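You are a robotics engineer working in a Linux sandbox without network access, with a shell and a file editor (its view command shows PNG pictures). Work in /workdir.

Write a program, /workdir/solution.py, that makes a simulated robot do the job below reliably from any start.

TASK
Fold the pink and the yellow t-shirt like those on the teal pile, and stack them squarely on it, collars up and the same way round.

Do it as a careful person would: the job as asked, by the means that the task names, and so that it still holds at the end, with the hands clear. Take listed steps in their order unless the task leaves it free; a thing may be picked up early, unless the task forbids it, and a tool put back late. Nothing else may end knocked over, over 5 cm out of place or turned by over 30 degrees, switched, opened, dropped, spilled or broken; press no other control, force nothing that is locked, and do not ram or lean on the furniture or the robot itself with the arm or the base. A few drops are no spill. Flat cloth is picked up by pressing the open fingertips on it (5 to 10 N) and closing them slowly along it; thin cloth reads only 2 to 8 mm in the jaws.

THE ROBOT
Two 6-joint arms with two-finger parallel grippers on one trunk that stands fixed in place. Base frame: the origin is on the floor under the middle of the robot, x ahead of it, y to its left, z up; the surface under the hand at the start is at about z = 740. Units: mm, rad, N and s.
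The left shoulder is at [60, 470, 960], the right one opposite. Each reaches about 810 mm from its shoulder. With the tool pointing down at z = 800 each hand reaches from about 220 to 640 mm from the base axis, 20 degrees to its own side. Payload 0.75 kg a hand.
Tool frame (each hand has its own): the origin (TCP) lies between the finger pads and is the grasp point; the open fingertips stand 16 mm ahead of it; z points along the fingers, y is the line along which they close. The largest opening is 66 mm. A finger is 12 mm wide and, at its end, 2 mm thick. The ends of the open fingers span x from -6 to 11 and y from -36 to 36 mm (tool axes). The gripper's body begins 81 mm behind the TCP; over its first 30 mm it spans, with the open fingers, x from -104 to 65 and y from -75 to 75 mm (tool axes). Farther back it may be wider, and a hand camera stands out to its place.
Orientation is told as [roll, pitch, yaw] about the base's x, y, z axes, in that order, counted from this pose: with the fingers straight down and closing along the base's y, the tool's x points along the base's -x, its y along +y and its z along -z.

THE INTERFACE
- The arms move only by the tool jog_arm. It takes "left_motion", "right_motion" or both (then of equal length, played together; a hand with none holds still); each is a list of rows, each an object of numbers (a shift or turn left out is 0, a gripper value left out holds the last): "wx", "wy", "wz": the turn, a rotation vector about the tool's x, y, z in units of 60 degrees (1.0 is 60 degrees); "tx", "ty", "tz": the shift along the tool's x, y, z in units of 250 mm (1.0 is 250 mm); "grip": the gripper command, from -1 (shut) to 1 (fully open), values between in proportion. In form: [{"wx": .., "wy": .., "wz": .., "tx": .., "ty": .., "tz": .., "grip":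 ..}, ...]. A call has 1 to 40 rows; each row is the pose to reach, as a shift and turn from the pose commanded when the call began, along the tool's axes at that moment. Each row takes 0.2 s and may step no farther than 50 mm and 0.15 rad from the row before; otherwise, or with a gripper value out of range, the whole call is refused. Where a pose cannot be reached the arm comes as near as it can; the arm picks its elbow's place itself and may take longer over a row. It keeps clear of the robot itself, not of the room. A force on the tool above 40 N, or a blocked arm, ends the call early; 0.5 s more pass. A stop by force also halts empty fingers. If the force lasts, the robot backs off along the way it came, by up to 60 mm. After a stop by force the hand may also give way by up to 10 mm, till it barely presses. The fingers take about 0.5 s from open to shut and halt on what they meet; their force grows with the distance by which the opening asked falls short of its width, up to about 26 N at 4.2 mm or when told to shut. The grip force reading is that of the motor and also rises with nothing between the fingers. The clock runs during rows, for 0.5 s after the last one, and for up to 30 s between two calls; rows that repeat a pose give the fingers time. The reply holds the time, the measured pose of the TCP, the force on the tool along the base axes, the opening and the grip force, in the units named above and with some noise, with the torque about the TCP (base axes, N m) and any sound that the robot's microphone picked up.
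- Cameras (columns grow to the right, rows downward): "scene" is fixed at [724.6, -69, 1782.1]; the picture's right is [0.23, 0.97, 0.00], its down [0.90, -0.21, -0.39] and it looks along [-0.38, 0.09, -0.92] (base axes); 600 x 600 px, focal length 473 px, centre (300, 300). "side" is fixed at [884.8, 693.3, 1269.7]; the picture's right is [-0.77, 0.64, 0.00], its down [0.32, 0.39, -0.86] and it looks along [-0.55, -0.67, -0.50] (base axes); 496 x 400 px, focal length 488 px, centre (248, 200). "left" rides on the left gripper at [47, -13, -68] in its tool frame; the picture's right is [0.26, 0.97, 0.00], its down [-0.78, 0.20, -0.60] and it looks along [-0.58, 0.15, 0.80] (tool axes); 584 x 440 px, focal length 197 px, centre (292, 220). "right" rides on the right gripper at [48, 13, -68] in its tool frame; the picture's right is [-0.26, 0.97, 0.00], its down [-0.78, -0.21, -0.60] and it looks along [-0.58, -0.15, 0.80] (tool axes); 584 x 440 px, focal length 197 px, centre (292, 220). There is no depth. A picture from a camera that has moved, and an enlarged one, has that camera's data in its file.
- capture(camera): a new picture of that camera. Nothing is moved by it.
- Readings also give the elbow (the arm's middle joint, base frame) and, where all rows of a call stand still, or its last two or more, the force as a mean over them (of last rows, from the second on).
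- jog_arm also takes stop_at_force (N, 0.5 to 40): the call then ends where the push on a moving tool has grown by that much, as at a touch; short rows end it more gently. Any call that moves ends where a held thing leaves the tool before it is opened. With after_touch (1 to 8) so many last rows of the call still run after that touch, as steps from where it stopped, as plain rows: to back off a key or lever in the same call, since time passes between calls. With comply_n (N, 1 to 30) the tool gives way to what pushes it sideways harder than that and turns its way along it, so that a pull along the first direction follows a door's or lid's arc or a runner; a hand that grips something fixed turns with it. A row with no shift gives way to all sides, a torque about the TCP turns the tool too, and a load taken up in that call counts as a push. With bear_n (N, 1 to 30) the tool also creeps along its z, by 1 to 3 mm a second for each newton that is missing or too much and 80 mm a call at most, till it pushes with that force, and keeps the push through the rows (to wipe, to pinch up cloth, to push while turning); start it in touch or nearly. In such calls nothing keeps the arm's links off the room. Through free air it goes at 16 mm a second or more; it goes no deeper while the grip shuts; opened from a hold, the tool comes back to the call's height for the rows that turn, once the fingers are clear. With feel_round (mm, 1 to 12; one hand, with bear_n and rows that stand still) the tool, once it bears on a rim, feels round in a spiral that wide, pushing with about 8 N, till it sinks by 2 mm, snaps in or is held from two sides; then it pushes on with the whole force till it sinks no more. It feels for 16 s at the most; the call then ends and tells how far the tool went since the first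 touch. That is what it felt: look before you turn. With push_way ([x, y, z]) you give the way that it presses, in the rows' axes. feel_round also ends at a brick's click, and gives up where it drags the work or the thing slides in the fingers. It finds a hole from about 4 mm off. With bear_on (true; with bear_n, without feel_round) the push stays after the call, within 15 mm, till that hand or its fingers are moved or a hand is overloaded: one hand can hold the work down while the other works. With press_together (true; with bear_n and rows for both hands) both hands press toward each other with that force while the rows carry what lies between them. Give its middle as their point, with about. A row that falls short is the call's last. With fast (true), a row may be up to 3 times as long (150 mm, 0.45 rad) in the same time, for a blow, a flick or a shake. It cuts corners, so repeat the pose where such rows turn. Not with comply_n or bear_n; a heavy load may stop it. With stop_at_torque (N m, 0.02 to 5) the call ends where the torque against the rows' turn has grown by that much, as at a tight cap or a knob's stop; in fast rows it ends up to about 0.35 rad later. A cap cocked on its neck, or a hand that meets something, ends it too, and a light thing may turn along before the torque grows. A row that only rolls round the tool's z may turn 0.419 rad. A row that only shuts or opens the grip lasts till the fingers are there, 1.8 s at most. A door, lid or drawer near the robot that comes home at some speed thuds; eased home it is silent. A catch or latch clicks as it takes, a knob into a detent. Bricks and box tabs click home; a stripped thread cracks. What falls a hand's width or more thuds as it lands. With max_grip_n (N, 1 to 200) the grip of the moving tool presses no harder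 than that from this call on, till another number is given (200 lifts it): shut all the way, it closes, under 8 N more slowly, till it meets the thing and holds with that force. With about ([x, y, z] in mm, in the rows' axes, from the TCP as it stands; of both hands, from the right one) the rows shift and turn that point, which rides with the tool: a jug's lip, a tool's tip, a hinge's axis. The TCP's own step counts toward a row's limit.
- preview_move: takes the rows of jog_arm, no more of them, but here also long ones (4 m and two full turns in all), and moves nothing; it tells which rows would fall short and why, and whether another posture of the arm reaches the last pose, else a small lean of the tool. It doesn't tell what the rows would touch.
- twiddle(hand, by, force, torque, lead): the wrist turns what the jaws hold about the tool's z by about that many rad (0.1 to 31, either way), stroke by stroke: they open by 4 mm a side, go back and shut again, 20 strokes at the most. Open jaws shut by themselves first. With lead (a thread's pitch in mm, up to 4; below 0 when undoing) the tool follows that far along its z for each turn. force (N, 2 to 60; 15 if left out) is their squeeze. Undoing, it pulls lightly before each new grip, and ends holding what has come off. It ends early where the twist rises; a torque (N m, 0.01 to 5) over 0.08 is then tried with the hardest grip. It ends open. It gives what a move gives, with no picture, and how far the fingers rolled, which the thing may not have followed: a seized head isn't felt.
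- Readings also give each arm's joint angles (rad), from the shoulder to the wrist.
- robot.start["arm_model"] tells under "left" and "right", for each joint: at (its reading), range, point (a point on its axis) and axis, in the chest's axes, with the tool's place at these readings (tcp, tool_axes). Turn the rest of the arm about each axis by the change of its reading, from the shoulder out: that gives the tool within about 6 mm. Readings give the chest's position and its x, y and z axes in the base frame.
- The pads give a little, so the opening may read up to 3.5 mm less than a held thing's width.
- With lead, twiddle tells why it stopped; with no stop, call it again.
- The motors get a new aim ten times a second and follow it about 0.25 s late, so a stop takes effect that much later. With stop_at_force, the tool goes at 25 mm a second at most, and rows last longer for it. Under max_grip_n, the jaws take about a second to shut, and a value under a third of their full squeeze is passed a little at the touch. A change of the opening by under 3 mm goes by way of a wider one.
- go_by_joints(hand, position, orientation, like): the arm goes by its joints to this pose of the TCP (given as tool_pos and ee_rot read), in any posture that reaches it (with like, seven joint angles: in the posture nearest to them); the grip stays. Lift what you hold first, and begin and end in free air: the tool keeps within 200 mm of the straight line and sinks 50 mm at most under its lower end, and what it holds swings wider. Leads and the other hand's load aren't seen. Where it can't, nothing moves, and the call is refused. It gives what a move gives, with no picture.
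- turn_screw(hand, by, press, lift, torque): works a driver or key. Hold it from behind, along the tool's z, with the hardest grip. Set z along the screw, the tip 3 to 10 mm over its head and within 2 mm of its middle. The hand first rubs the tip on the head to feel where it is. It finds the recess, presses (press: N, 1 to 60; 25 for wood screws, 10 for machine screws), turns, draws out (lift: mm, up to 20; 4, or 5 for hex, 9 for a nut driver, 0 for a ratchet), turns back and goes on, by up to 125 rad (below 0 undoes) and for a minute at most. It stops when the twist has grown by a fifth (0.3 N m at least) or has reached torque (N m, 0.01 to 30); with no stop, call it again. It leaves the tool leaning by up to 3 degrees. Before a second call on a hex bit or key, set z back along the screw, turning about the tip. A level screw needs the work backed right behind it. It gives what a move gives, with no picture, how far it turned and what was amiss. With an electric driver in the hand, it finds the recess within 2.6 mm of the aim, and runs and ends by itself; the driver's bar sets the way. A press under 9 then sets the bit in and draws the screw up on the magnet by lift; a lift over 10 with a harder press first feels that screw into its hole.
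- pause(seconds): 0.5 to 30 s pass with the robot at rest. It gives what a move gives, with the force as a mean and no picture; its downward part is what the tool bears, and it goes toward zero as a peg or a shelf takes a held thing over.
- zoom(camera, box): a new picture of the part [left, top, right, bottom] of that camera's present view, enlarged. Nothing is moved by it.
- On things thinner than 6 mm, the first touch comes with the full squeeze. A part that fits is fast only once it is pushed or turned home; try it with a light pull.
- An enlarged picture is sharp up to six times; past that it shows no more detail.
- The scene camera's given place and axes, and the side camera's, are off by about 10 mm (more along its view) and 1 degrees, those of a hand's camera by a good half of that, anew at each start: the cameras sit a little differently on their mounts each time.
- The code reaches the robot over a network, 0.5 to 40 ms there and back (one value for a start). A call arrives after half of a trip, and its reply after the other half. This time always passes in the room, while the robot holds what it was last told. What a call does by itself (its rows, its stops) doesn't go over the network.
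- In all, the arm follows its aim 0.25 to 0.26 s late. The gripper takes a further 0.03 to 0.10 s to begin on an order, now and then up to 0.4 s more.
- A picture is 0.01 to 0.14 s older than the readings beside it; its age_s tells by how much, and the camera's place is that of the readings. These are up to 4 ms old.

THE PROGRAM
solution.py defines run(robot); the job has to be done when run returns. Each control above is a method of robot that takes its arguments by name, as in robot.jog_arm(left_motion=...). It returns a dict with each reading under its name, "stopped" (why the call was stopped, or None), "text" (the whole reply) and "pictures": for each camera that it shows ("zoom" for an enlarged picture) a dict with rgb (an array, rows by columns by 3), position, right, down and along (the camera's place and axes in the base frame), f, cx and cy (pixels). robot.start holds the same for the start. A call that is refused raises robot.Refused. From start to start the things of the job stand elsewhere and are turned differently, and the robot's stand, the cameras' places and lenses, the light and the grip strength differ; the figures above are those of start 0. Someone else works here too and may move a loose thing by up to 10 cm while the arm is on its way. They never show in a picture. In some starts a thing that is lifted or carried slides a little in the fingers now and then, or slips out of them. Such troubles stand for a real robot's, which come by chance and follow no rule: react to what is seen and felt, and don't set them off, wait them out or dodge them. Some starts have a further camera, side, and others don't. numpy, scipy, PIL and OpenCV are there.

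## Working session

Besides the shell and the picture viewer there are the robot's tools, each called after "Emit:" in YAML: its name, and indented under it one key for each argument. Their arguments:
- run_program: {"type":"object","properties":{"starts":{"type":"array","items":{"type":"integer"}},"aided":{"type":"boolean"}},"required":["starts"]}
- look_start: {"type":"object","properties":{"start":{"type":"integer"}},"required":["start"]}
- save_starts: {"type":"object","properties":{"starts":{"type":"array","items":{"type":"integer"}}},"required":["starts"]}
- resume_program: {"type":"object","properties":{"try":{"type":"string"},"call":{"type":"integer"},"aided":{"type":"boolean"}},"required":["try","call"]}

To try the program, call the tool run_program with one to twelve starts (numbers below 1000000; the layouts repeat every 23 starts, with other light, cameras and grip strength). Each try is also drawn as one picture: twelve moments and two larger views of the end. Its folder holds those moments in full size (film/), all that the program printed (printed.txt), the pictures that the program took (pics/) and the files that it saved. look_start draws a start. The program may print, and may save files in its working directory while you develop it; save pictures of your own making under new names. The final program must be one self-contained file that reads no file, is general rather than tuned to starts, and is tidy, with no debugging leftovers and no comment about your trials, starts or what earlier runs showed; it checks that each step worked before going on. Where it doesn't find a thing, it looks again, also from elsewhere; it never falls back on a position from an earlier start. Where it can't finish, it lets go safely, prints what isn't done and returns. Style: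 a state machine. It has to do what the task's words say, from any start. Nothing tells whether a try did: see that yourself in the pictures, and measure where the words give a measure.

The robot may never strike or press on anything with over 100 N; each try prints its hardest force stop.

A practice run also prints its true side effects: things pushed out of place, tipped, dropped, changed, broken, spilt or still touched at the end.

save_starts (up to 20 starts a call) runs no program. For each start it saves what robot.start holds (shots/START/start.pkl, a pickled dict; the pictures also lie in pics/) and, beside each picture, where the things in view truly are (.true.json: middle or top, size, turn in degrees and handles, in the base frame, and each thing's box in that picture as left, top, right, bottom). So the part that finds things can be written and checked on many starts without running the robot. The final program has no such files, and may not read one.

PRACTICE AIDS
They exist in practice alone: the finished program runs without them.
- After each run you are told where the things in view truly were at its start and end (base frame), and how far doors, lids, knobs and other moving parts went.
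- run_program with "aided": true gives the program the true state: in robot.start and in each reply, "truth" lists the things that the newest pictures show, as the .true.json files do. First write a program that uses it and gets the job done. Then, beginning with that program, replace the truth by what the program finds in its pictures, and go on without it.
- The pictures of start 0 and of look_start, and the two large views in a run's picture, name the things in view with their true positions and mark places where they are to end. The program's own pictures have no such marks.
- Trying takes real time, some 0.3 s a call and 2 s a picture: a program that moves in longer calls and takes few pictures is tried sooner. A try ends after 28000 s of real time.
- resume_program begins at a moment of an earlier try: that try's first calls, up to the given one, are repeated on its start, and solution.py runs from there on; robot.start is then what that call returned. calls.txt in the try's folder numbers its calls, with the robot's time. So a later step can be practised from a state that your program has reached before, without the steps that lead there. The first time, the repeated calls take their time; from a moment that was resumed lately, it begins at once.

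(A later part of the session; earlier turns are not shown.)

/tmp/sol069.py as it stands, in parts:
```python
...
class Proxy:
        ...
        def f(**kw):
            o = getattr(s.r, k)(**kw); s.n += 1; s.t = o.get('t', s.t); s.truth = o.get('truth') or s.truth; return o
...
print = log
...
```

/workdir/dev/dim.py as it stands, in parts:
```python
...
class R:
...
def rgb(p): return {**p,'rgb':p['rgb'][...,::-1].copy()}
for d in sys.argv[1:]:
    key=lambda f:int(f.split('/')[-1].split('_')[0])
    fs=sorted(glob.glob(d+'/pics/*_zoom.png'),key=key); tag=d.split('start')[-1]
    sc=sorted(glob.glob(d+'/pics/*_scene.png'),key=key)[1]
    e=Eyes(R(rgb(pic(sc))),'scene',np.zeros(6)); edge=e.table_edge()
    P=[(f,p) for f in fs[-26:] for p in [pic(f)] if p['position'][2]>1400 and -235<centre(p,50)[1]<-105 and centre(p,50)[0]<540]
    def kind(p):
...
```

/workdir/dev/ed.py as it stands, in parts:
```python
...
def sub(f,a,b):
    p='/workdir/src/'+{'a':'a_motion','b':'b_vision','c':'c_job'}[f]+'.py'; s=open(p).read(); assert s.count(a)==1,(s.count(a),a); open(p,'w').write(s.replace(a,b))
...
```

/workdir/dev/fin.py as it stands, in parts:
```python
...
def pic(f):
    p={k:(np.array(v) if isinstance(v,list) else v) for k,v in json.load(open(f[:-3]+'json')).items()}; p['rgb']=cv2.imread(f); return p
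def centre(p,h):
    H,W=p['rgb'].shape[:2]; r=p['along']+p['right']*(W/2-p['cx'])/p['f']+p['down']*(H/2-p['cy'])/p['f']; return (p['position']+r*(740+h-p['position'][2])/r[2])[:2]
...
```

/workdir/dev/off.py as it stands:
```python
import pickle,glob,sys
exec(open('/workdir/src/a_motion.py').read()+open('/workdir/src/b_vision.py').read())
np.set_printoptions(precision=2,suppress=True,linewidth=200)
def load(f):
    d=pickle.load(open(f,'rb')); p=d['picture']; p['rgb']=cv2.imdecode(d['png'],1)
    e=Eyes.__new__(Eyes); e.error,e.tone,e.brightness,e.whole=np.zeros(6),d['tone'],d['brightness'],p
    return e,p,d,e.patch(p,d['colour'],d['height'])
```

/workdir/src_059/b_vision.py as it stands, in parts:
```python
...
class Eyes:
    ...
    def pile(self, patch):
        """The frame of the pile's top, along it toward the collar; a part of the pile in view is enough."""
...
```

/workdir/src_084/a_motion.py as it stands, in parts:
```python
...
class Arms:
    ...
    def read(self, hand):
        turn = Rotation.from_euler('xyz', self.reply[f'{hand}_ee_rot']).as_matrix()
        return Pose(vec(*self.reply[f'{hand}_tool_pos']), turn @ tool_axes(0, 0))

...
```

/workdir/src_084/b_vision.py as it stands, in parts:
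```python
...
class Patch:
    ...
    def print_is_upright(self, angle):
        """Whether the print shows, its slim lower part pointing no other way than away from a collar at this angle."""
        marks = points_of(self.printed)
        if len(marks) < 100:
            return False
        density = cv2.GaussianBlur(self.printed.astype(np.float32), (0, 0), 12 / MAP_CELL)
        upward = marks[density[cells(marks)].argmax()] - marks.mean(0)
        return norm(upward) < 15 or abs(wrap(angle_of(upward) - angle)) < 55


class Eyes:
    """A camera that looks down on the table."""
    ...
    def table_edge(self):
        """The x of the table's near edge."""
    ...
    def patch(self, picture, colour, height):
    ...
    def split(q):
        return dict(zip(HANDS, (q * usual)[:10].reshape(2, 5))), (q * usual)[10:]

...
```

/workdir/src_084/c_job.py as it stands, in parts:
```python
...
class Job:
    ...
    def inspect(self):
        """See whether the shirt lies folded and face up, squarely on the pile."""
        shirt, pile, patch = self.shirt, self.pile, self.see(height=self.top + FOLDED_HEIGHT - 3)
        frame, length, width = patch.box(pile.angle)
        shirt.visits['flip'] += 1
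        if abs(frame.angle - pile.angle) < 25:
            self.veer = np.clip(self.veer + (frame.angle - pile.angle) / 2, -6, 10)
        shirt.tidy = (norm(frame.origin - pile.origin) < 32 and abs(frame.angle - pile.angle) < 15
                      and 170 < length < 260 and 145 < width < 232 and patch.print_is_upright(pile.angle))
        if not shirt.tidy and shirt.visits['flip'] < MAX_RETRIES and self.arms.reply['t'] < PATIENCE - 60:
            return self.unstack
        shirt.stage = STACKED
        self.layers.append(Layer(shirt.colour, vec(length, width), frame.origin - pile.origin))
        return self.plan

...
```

Emit:
run_program:
  starts: [299,301,304,308,311,319]

```text
start 299: the program ran to its end; ended at 453 s after 370 calls; force stops 1, the hardest at 40 N; side effects: none; picture: runs/084_start299/film.png
truly, at the start (base frame, mm): pink t-shirt middle [499.0, 438.0, 766.0], its own corners (two of the hem, then the upper outer ends) [[518.0, 437.0, 741.0], [469.0, 482.0, 741.0], [438.0, 510.0, 745.0], [584.0, 386.0, 741.0]], the middle of its top edge [466.0, 548.0, 741.0], 24% lying open; yellow t-shirt middle [464.0, -340.0, 766.0], its own corners (two of the hem, then the upper outer ends) [[451.0, -327.0, 741.0], [456.0, -393.0, 741.0], [460.0, -435.0, 745.0], [437.0, -245.0, 741.0]], the middle of its top edge [413.0, -444.0, 741.0], 24% lying open
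truly, at the end (base frame, mm): pink t-shirt middle [733.0, -381.0, 816.0], its own corners (two of the hem, then the upper outer ends) [[829.0, -353.0, 806.0], [822.0, -429.0, 799.0], [721.0, -328.0, 819.0], [784.0, -405.0, 809.0]], the middle of its top edge [836.0, -378.0, 802.0], 25% lying open; yellow t-shirt middle [726.0, -381.0, 793.0], its own corners (two of the hem, then the upper outer ends) [[832.0, -351.0, 797.0], [820.0, -379.0, 783.0], [751.0, -398.0, 793.0], [734.0, -429.0, 795.0]], the middle of its top edge [830.0, -394.0, 796.0], 25% lying open

start 301: the program ran to its end; ended at 427 s after 351 calls; force stops 0; side effects: none; picture: runs/084_start301/film.png
truly, at the start (base frame, mm): pink t-shirt middle [501.0, 382.0, 766.0], its own corners (two of the hem, then the upper outer ends) [[520.0, 378.0, 741.0], [479.0, 431.0, 741.0], [453.0, 464.0, 745.0], [576.0, 316.0, 741.0]], the middle of its top edge [487.0, 496.0, 741.0], 24% lying open; yellow t-shirt middle [427.0, -301.0, 766.0], its own corners (two of the hem, then the upper outer ends) [[416.0, -285.0, 741.0], [412.0, -352.0, 741.0], [409.0, -394.0, 745.0], [414.0, -202.0, 741.0]], the middle of its top edge [362.0, -396.0, 741.0], 24% lying open
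truly, at the end (base frame, mm): pink t-shirt middle [677.0, -331.0, 814.0], its own corners (two of the hem, then the upper outer ends) [[772.0, -287.0, 809.0], [771.0, -333.0, 791.0], [652.0, -306.0, 818.0], [712.0, -339.0, 811.0]], the middle of its top edge [768.0, -334.0, 820.0], 25% lying open; yellow t-shirt middle [684.0, -337.0, 792.0], its own corners (two of the hem, then the upper outer ends) [[780.0, -287.0, 783.0], [785.0, -382.0, 783.0], [732.0, -323.0, 787.0], [701.0, -367.0, 793.0]], the middle of its top edge [789.0, -315.0, 784.0], 27% lying open

start 304: the program ran to its end; ended at 463 s after 372 calls; force stops 0; side effects: none; picture: runs/084_start304/film.png
truly, at the start (base frame, mm): pink t-shirt middle [487.0, 393.0, 766.0], its own corners (two of the hem, then the upper outer ends) [[503.0, 382.0, 741.0], [484.0, 446.0, 741.0], [472.0, 486.0, 745.0], [533.0, 305.0, 741.0]], the middle of its top edge [515.0, 504.0, 741.0], 24% lying open; yellow t-shirt middle [421.0, -310.0, 766.0], its own corners (two of the hem, then the upper outer ends) [[406.0, -299.0, 741.0], [421.0, -364.0, 741.0], [431.0, -405.0, 745.0], [380.0, -220.0, 741.0]], the middle of its top edge [386.0, -420.0, 741.0], 24% lying open
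truly, at the end (base frame, mm): pink t-shirt middle [666.0, -339.0, 815.0], its own corners (two of the hem, then the upper outer ends) [[773.0, -321.0, 797.0], [753.0, -375.0, 804.0], [649.0, -290.0, 811.0], [720.0, -341.0, 820.0]], the middle of its top edge [764.0, -335.0, 812.0], 24% lying open; yellow t-shirt middle [665.0, -343.0, 792.0], its own corners (two of the hem, then the upper outer ends) [[758.0, -319.0, 783.0], [766.0, -363.0, 783.0], [714.0, -357.0, 794.0], [650.0, -383.0, 800.0]], the middle of its top edge [771.0, -333.0, 784.0], 26% lying open

start 308: the program ran to its end; ended at 581 s after 456 calls; force stops 2, the hardest at 40 N; side effects: none; picture: runs/084_start308/film.png
truly, at the start (base frame, mm): pink t-shirt middle [537.0, 344.0, 766.0], its own corners (two of the hem, then the upper outer ends) [[552.0, 333.0, 741.0], [534.0, 397.0, 741.0], [522.0, 438.0, 745.0], [582.0, 255.0, 741.0]], the middle of its top edge [566.0, 455.0, 741.0], 24% lying open; yellow t-shirt middle [470.0, -344.0, 766.0], its own corners (two of the hem, then the upper outer ends) [[459.0, -328.0, 741.0], [453.0, -394.0, 741.0], [449.0, -436.0, 745.0], [461.0, -245.0, 741.0]], the middle of its top edge [402.0, -436.0, 741.0], 24% lying open
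truly, at the end (base frame, mm): pink t-shirt middle [723.0, -387.0, 814.0], its own corners (two of the hem, then the upper outer ends) [[814.0, -349.0, 800.0], [819.0, -414.0, 803.0], [727.0, -365.0, 818.0], [766.0, -392.0, 810.0]], the middle of its top edge [825.0, -395.0, 804.0], 26% lying open; yellow t-shirt middle [721.0, -382.0, 792.0], its own corners (two of the hem, then the upper outer ends) [[828.0, -355.0, 786.0], [815.0, -453.0, 785.0], [742.0, -403.0, 786.0], [709.0, -430.0, 794.0]], the middle of its top edge [838.0, -381.0, 783.0], 28% lying open
spread: a move ended early: stopped in row 2 (left hand): the held thing left the tool; the commanded pose is now the measured one
turn_over: the fingers did not catch the cloth

start 311: the program ran to its end; ended at 530 s after 412 calls; force stops 4, the hardest at 40 N; side effects: none; picture: runs/084_start311/film.png
truly, at the start (base frame, mm): pink t-shirt middle [511.0, 433.0, 766.0], its own corners (two of the hem, then the upper outer ends) [[525.0, 421.0, 741.0], [515.0, 487.0, 741.0], [508.0, 528.0, 745.0], [545.0, 340.0, 741.0]], the middle of its top edge [553.0, 540.0, 741.0], 24% lying open; yellow t-shirt middle [431.0, -416.0, 766.0], its own corners (two of the hem, then the upper outer ends) [[416.0, -405.0, 741.0], [431.0, -470.0, 741.0], [440.0, -511.0, 745.0], [392.0, -326.0, 741.0]], the middle of its top edge [395.0, -526.0, 741.0], 25% lying open
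truly, at the end (base frame, mm): pink t-shirt middle [727.0, -393.0, 813.0], its own corners (two of the hem, then the upper outer ends) [[805.0, -351.0, 799.0], [822.0, -423.0, 807.0], [732.0, -358.0, 807.0], [772.0, -393.0, 803.0]], the middle of its top edge [838.0, -388.0, 802.0], 27% lying open; yellow t-shirt middle [726.0, -384.0, 791.0], its own corners (two of the hem, then the upper outer ends) [[836.0, -308.0, 788.0], [837.0, -445.0, 789.0], [790.0, -376.0, 791.0], [696.0, -453.0, 801.0]], the middle of its top edge [826.0, -360.0, 788.0], 30% lying open

start 319: the program ran to its end; ended at 817 s after 627 calls; force stops 0; side effects: shirt pile was pushed out of place; picture: runs/084_start319/film.png
truly, at the start (base frame, mm): pink t-shirt middle [625.0, 449.0, 766.0], its own corners (two of the hem, then the upper outer ends) [[644.0, 444.0, 741.0], [605.0, 498.0, 741.0], [581.0, 533.0, 745.0], [697.0, 380.0, 741.0]], the middle of its top edge [616.0, 563.0, 741.0], 24% lying open; yellow t-shirt middle [601.0, -428.0, 766.0], its own corners (two of the hem, then the upper outer ends) [[586.0, -416.0, 741.0], [599.0, -482.0, 741.0], [608.0, -523.0, 745.0], [563.0, -337.0, 741.0]], the middle of its top edge [563.0, -537.0, 741.0], 24% lying open
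truly, at the end (base frame, mm): pink t-shirt middle [846.0, -385.0, 806.0], its own corners (two of the hem, then the upper outer ends) [[932.0, -308.0, 784.0], [910.0, -410.0, 765.0], [860.0, -360.0, 816.0], [882.0, -329.0, 817.0]], the middle of its top edge [914.0, -399.0, 752.0], 23% lying open; yellow t-shirt middle [790.0, -344.0, 792.0], its own corners (two of the hem, then the upper outer ends) [[868.0, -291.0, 785.0], [874.0, -454.0, 756.0], [863.0, -403.0, 787.0], [780.0, -331.0, 805.0]], the middle of its top edge [843.0, -251.0, 793.0], 27% lying open
```

```bash
cd /workdir; D=$(ls -d runs/084* | grep -v 319); python3 dev/dim.py $D; COLS=9 W=160 python3 dev/fin.py $D; cp view/t.png view/u.png; ALL=-48:999 W=140 COLS=12 python3 dev/fin.py runs/084_start319
```

```text
299 edge336 | y 189x179 off6,-0 a-1 x[-99,109] y[-94,93] pr-14 | p 199x181 off4,-6 a-1 x[-98,116] y[-101,88] pr-10
301 edge282 | y 192x185 off12,-2 a-0 x[-97,120] y[-100,96] pr9 | p 190x197 off-2,1 a0 x[-104,111] y[-101,102] pr-9
304 edge280 | y 196x190 off4,-1 a1 x[-103,117] y[-102,98] pr-4 | p 196x176 off1,-1 a-2 x[-110,110] y[-96,90] pr3
308 edge360 | y 212x185 off-3,-3 a-2 x[-111,117] y[-109,92] pr-0 | p 200x196 off-8,1 a4 x[-114,105] y[-100,103] pr-4
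311 edge322 | y 204x309 off20,95 a-2 x[-85,171] y[-74,278] prnan | p 209x193 off-4,-4 a-1 x[-112,108] y[-105,96] pr-3/workdir/dev/dim.py:21: RuntimeWarning: Mean of empty slice.
  out+=f' | {c[0]} {b.length:.0f}x{b.width:.0f} off{o[0]:.0f},{o[1]:.0f} a{b.frame.angle-F.angle:.0f} x[{l[:,0].min():.0f},{l[:,0].max():.0f}] y[{l[:,1].min():.0f},{l[:,1].max():.0f}] pr{F.local(points_of(p.printed)).mean(0)[1]:.0f}'
numpy/_core/_methods.py:136: RuntimeWarning: invalid value encountered in divide
  ret = um.true_divide(
```

View /workdir/view/u.png

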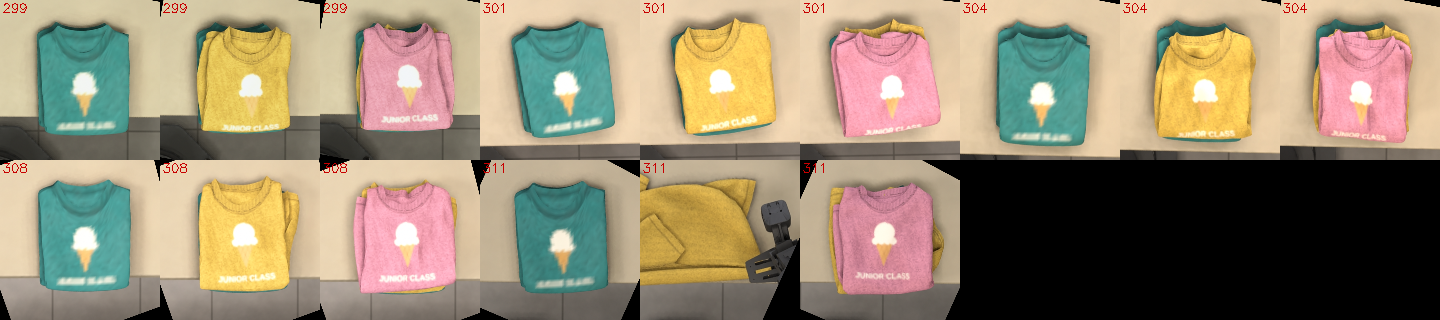

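View /workdir/view/t.png

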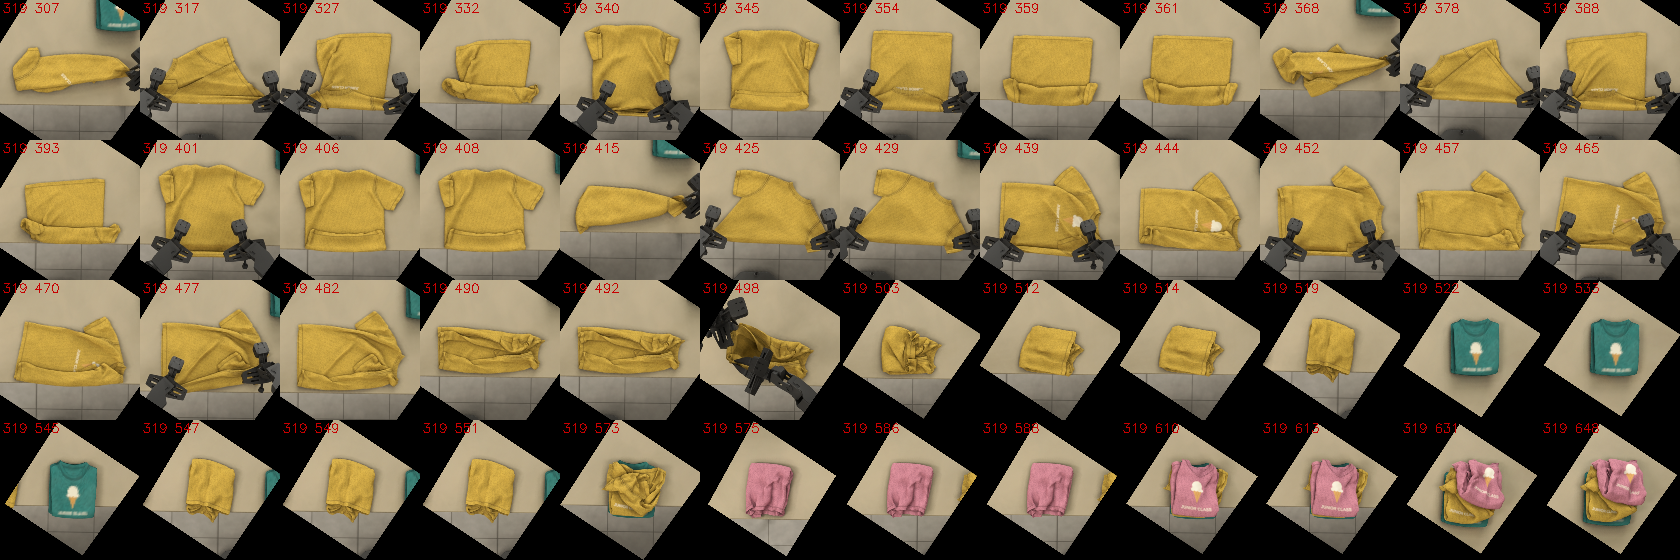

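```bash
cd /workdir; cat > dev/q3.py <<'E'
src=open('/workdir/dev/dim.py').read(); exec(src[:src.index('for d in sys')])
key=lambda f:int(f.split('/')[-1].split('_')[0])
for d in sorted(glob.glob('runs/078*')+glob.glob('runs/08[234]*')):
    e=Eyes(R(rgb(pic(sorted(glob.glob(d+'/pics/*_scene.png'),key=key)[1]))),'scene',np.zeros(6)); e.table_edge()
    fs=sorted(glob.glob(d+'/pics/*_zoom.png'),key=key); o=d[-3:]
    P=[p for f in fs[-14:] for p in [pic(f)] if p['position'][2]>1400 and -235<centre(p,50)[1]<-95 and centre(p,50)[0]<560]
    def kind(p):
        n=p['rgb'].shape[0]; b,g,r=np.median(p['rgb'][n//3:-n//3,n//3:-n//3].reshape(-1,3),0); return 0 if g>r else 1 if b<.8*g else 2
    for k,c in (1,'yellow'),(2,'pink'):
        S=[p for p in P if kind(p)==k]
        if S: p=e.patch(rgb(S[-1]),c,39+21*k); o+=f' {c[0]} c{100*p.creases:.0f} m{p.printed.sum()}/{(p.printed&(p.depth>25)).sum()}'
    print(o,end=' | ')
E
python3 dev/q3.py
```

```text
212 y c3 m636/489 p c12 m811/647 | 214 y c8 m792/555 p c2 m733/691 | 216 y c4 m938/938 p c5 m552/548 | 219 y c12 m650/498 p c1 m692/625 | 221 y c6 m785/468 p c2 m807/592 | 222 y c2 m758/491 p c12 m717/643 | 224 y c6 m484/484 p c3 m737/596 | 226 y c3 m755/458 p c3 m846/846 | 230 y c2 m731/479 p c3 m642/636 | 231 y c9 m621/454 p c3 m620/573 | 232 y c9 m433/433 p c9 m519/513 | 250 y c6 m760/520 p c5 m828/625 | 256 y c11 m502/502 p c9 m771/608 | 257 y c11 m470/470 p c6 m748/537 | 259 y c3 m803/513 p c9 m776/589 | 261 y c6 m778/512 p c7 m645/634 | 263 y c22 m542/460 p c2 m818/752 | 264 y c4 m776/776 p c5 m837/733 | 266 y c5 m500/500 p c6 m779/587 | 268 y c7 m592/440 p c5 m870/644 | 269 y c7 m772/613 p c4 m693/600 | 271 y c13 m560/283 p c9 m582/485 | 274 y c1 m858/550 p c9 m596/585 | 275 | 286 y c12 m703/495 p c4 m830/679 | 292 y c3 m782/707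 p c8 m810/763 | 298 y c1 m773/773 p c2 m769/769 | 321 y c4 m769/769 p c3 m827/701 | 299 y c5 m594/589 p c5 m913/736 | 301 y c3 m507/507 p c2 m626/616 | 304 y c3 m499/499 p c5 m617/609 | 308 y c3 m997/850 p c3 m963/809 | 311 y c11 m0/0 p c1 m836/836 | 319 y c39 m134/121 p c9 m757/750 | 
```

```bash
cd /workdir; python3 - <<'E'
exec(open('dev/ed.py').read())
sub('b','if len(marks) < 100:','if len(marks) < 250:')
sub('c','''and 145 < width < 232 and patch.print_is_upright(pile.angle))''','''and 145 < width < 232
                      and patch.creases < .27 and patch.print_is_upright(pile.angle))''')
sub('c','lies folded and face up, squarely','lies folded, smooth and face up, squarely')
E
dev/b.sh < dev/h_end.py && python3 dev/fake.py 1; grep -c Traceback /tmp/fake/log.txt; cat src/a_motion.py src/b_vision.py src/c_job.py > solution.py; python3 -m py_compile solution.py; awk 'length>120' solution.py; diff plain_084.py solution.py; cp solution.py plain_085.py
```

```text
0
670c670
<         if len(marks) < 100:
---
>         if len(marks) < 250:
1713c1713
<         """See whether the shirt lies folded and face up, squarely on the pile."""
---
>         """See whether the shirt lies folded, smooth and face up, squarely on the pile."""
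1720c1720,1721
<                       and 170 < length < 260 and 145 < width < 232 and patch.print_is_upright(pile.angle))
---
>                       and 170 < length < 260 and 145 < width < 232
>                       and patch.creases < .27 and patch.print_is_upright(pile.angle))
```

Emit:
run_program:
  starts: [302,306,313]

```text
start 302: the program ran to its end; ended at 803 s after 632 calls; force stops 0; side effects: none; picture: runs/085_start302/film.png
truly, at the start (base frame, mm): pink t-shirt middle [630.0, 354.0, 766.0], its own corners (two of the hem, then the upper outer ends) [[646.0, 345.0, 741.0], [621.0, 407.0, 741.0], [605.0, 446.0, 745.0], [684.0, 271.0, 741.0]], the middle of its top edge [647.0, 468.0, 741.0], 24% lying open; yellow t-shirt middle [550.0, -397.0, 766.0], its own corners (two of the hem, then the upper outer ends) [[535.0, -386.0, 741.0], [551.0, -451.0, 741.0], [561.0, -492.0, 745.0], [508.0, -307.0, 741.0]], the middle of its top edge [517.0, -507.0, 741.0], 24% lying open
truly, at the end (base frame, mm): pink t-shirt middle [829.0, -405.0, 812.0], its own corners (two of the hem, then the upper outer ends) [[956.0, -346.0, 784.0], [885.0, -471.0, 802.0], [812.0, -363.0, 817.0], [906.0, -385.0, 811.0]], the middle of its top edge [931.0, -450.0, 804.0], 29% lying open; yellow t-shirt middle [835.0, -386.0, 792.0], its own corners (two of the hem, then the upper outer ends) [[924.0, -334.0, 783.0], [924.0, -454.0, 789.0], [869.0, -433.0, 793.0], [827.0, -427.0, 801.0]], the middle of its top edge [947.0, -389.0, 783.0], 27% lying open
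trail: the trailing end is out of reach
trail: the trailing end is out of reach
trail: the trailing end is out of reach

start 306: the program ran to its end; ended at 481 s after 385 calls; force stops 0; side effects: none; picture: runs/085_start306/film.png
truly, at the start (base frame, mm): pink t-shirt middle [518.0, 436.0, 766.0], its own corners (two of the hem, then the upper outer ends) [[535.0, 427.0, 741.0], [511.0, 489.0, 741.0], [496.0, 529.0, 745.0], [570.0, 352.0, 741.0]], the middle of its top edge [538.0, 549.0, 741.0], 24% lying open; yellow t-shirt middle [496.0, -322.0, 766.0], its own corners (two of the hem, then the upper outer ends) [[481.0, -310.0, 741.0], [494.0, -376.0, 741.0], [502.0, -417.0, 745.0], [459.0, -230.0, 741.0]], the middle of its top edge [457.0, -430.0, 741.0], 24% lying open
truly, at the end (base frame, mm): pink t-shirt middle [738.0, -392.0, 814.0], its own corners (two of the hem, then the upper outer ends) [[837.0, -380.0, 800.0], [839.0, -441.0, 806.0], [733.0, -338.0, 812.0], [783.0, -370.0, 812.0]], the middle of its top edge [841.0, -396.0, 800.0], 26% lying open; yellow t-shirt middle [735.0, -390.0, 792.0], its own corners (two of the hem, then the upper outer ends) [[842.0, -357.0, 785.0], [829.0, -420.0, 788.0], [758.0, -403.0, 789.0], [724.0, -434.0, 796.0]], the middle of its top edge [842.0, -402.0, 783.0], 27% lying open
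trail: the fingers did not catch the cloth

start 313: the program ran to its end; ended at 445 s after 375 calls; force stops 0; side effects: none; picture: runs/085_start313/film.png
truly, at the start (base frame, mm): pink t-shirt middle [437.0, 349.0, 766.0], its own corners (two of the hem, then the upper outer ends) [[455.0, 347.0, 741.0], [406.0, 393.0, 741.0], [375.0, 421.0, 745.0], [521.0, 296.0, 741.0]], the middle of its top edge [404.0, 459.0, 741.0], 24% lying open; yellow t-shirt middle [357.0, -346.0, 766.0], its own corners (two of the hem, then the upper outer ends) [[339.0, -338.0, 741.0], [370.0, -397.0, 741.0], [390.0, -435.0, 745.0], [294.0, -268.0, 741.0]], the middle of its top edge [351.0, -460.0, 741.0], 24% lying open
truly, at the end (base frame, mm): pink t-shirt middle [624.0, -382.0, 814.0], its own corners (two of the hem, then the upper outer ends) [[719.0, -369.0, 807.0], [716.0, -438.0, 806.0], [624.0, -329.0, 812.0], [634.0, -396.0, 808.0]], the middle of its top edge [731.0, -389.0, 802.0], 26% lying open; yellow t-shirt middle [626.0, -388.0, 791.0], its own corners (two of the hem, then the upper outer ends) [[743.0, -348.0, 796.0], [721.0, -422.0, 786.0], [651.0, -401.0, 787.0], [622.0, -441.0, 796.0]], the middle of its top edge [729.0, -405.0, 783.0], 28% lying open
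```

```bash
cd /workdir; python3 dev/dim.py runs/085* 2>/dev/null; COLS=9 W=180 python3 dev/fin.py runs/085*; cp view/t.png view/u.png; ALL=-5:999 W=300 COLS=5 python3 dev/fin.py runs/085_start302; cmp solution.py plain_085.py && echo same; grep -n -E "open\(|pickle|glob|imwrite" solution.py
```

```text
302 edge448 | y 209x192 off-1,6 a5 x[-112,122] y[-99,110] pr18 | p 211x209 off-5,3 a-11 x[-131,119] y[-101,114] pr-22
306 edge330 | y 191x185 off6,4 a-1 x[-101,110] y[-94,100] pr-0 | p 200x180 off-0,-8 a-0 x[-105,111] y[-105,84] pr-2
313 edge246 | y 206x191 off-2,-3 a-5 x[-109,110] y[-106,96] pr-3 | p 205x188 off-6,-3 a-2 x[-111,108] y[-100,94] pr-11
same
```

View /workdir/view/u.png

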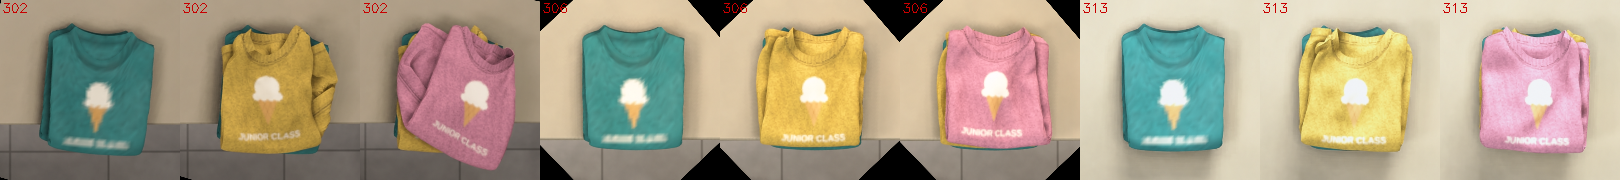

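View /workdir/view/t.png

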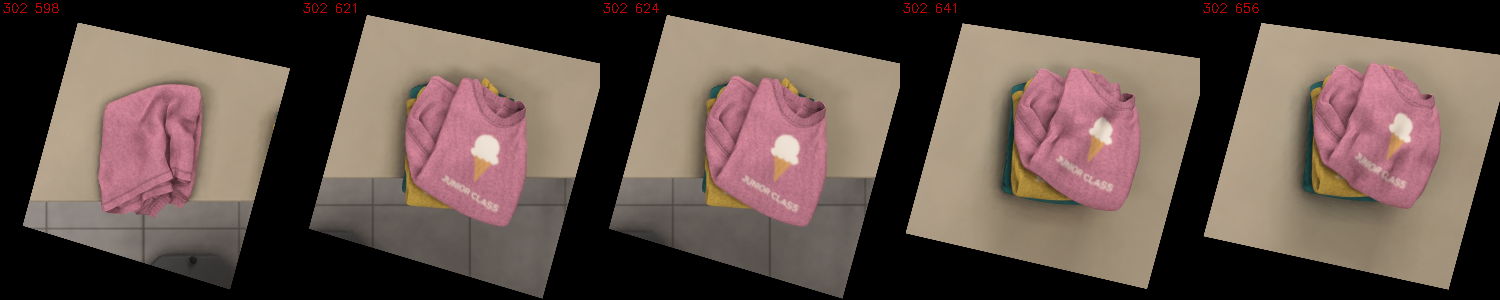

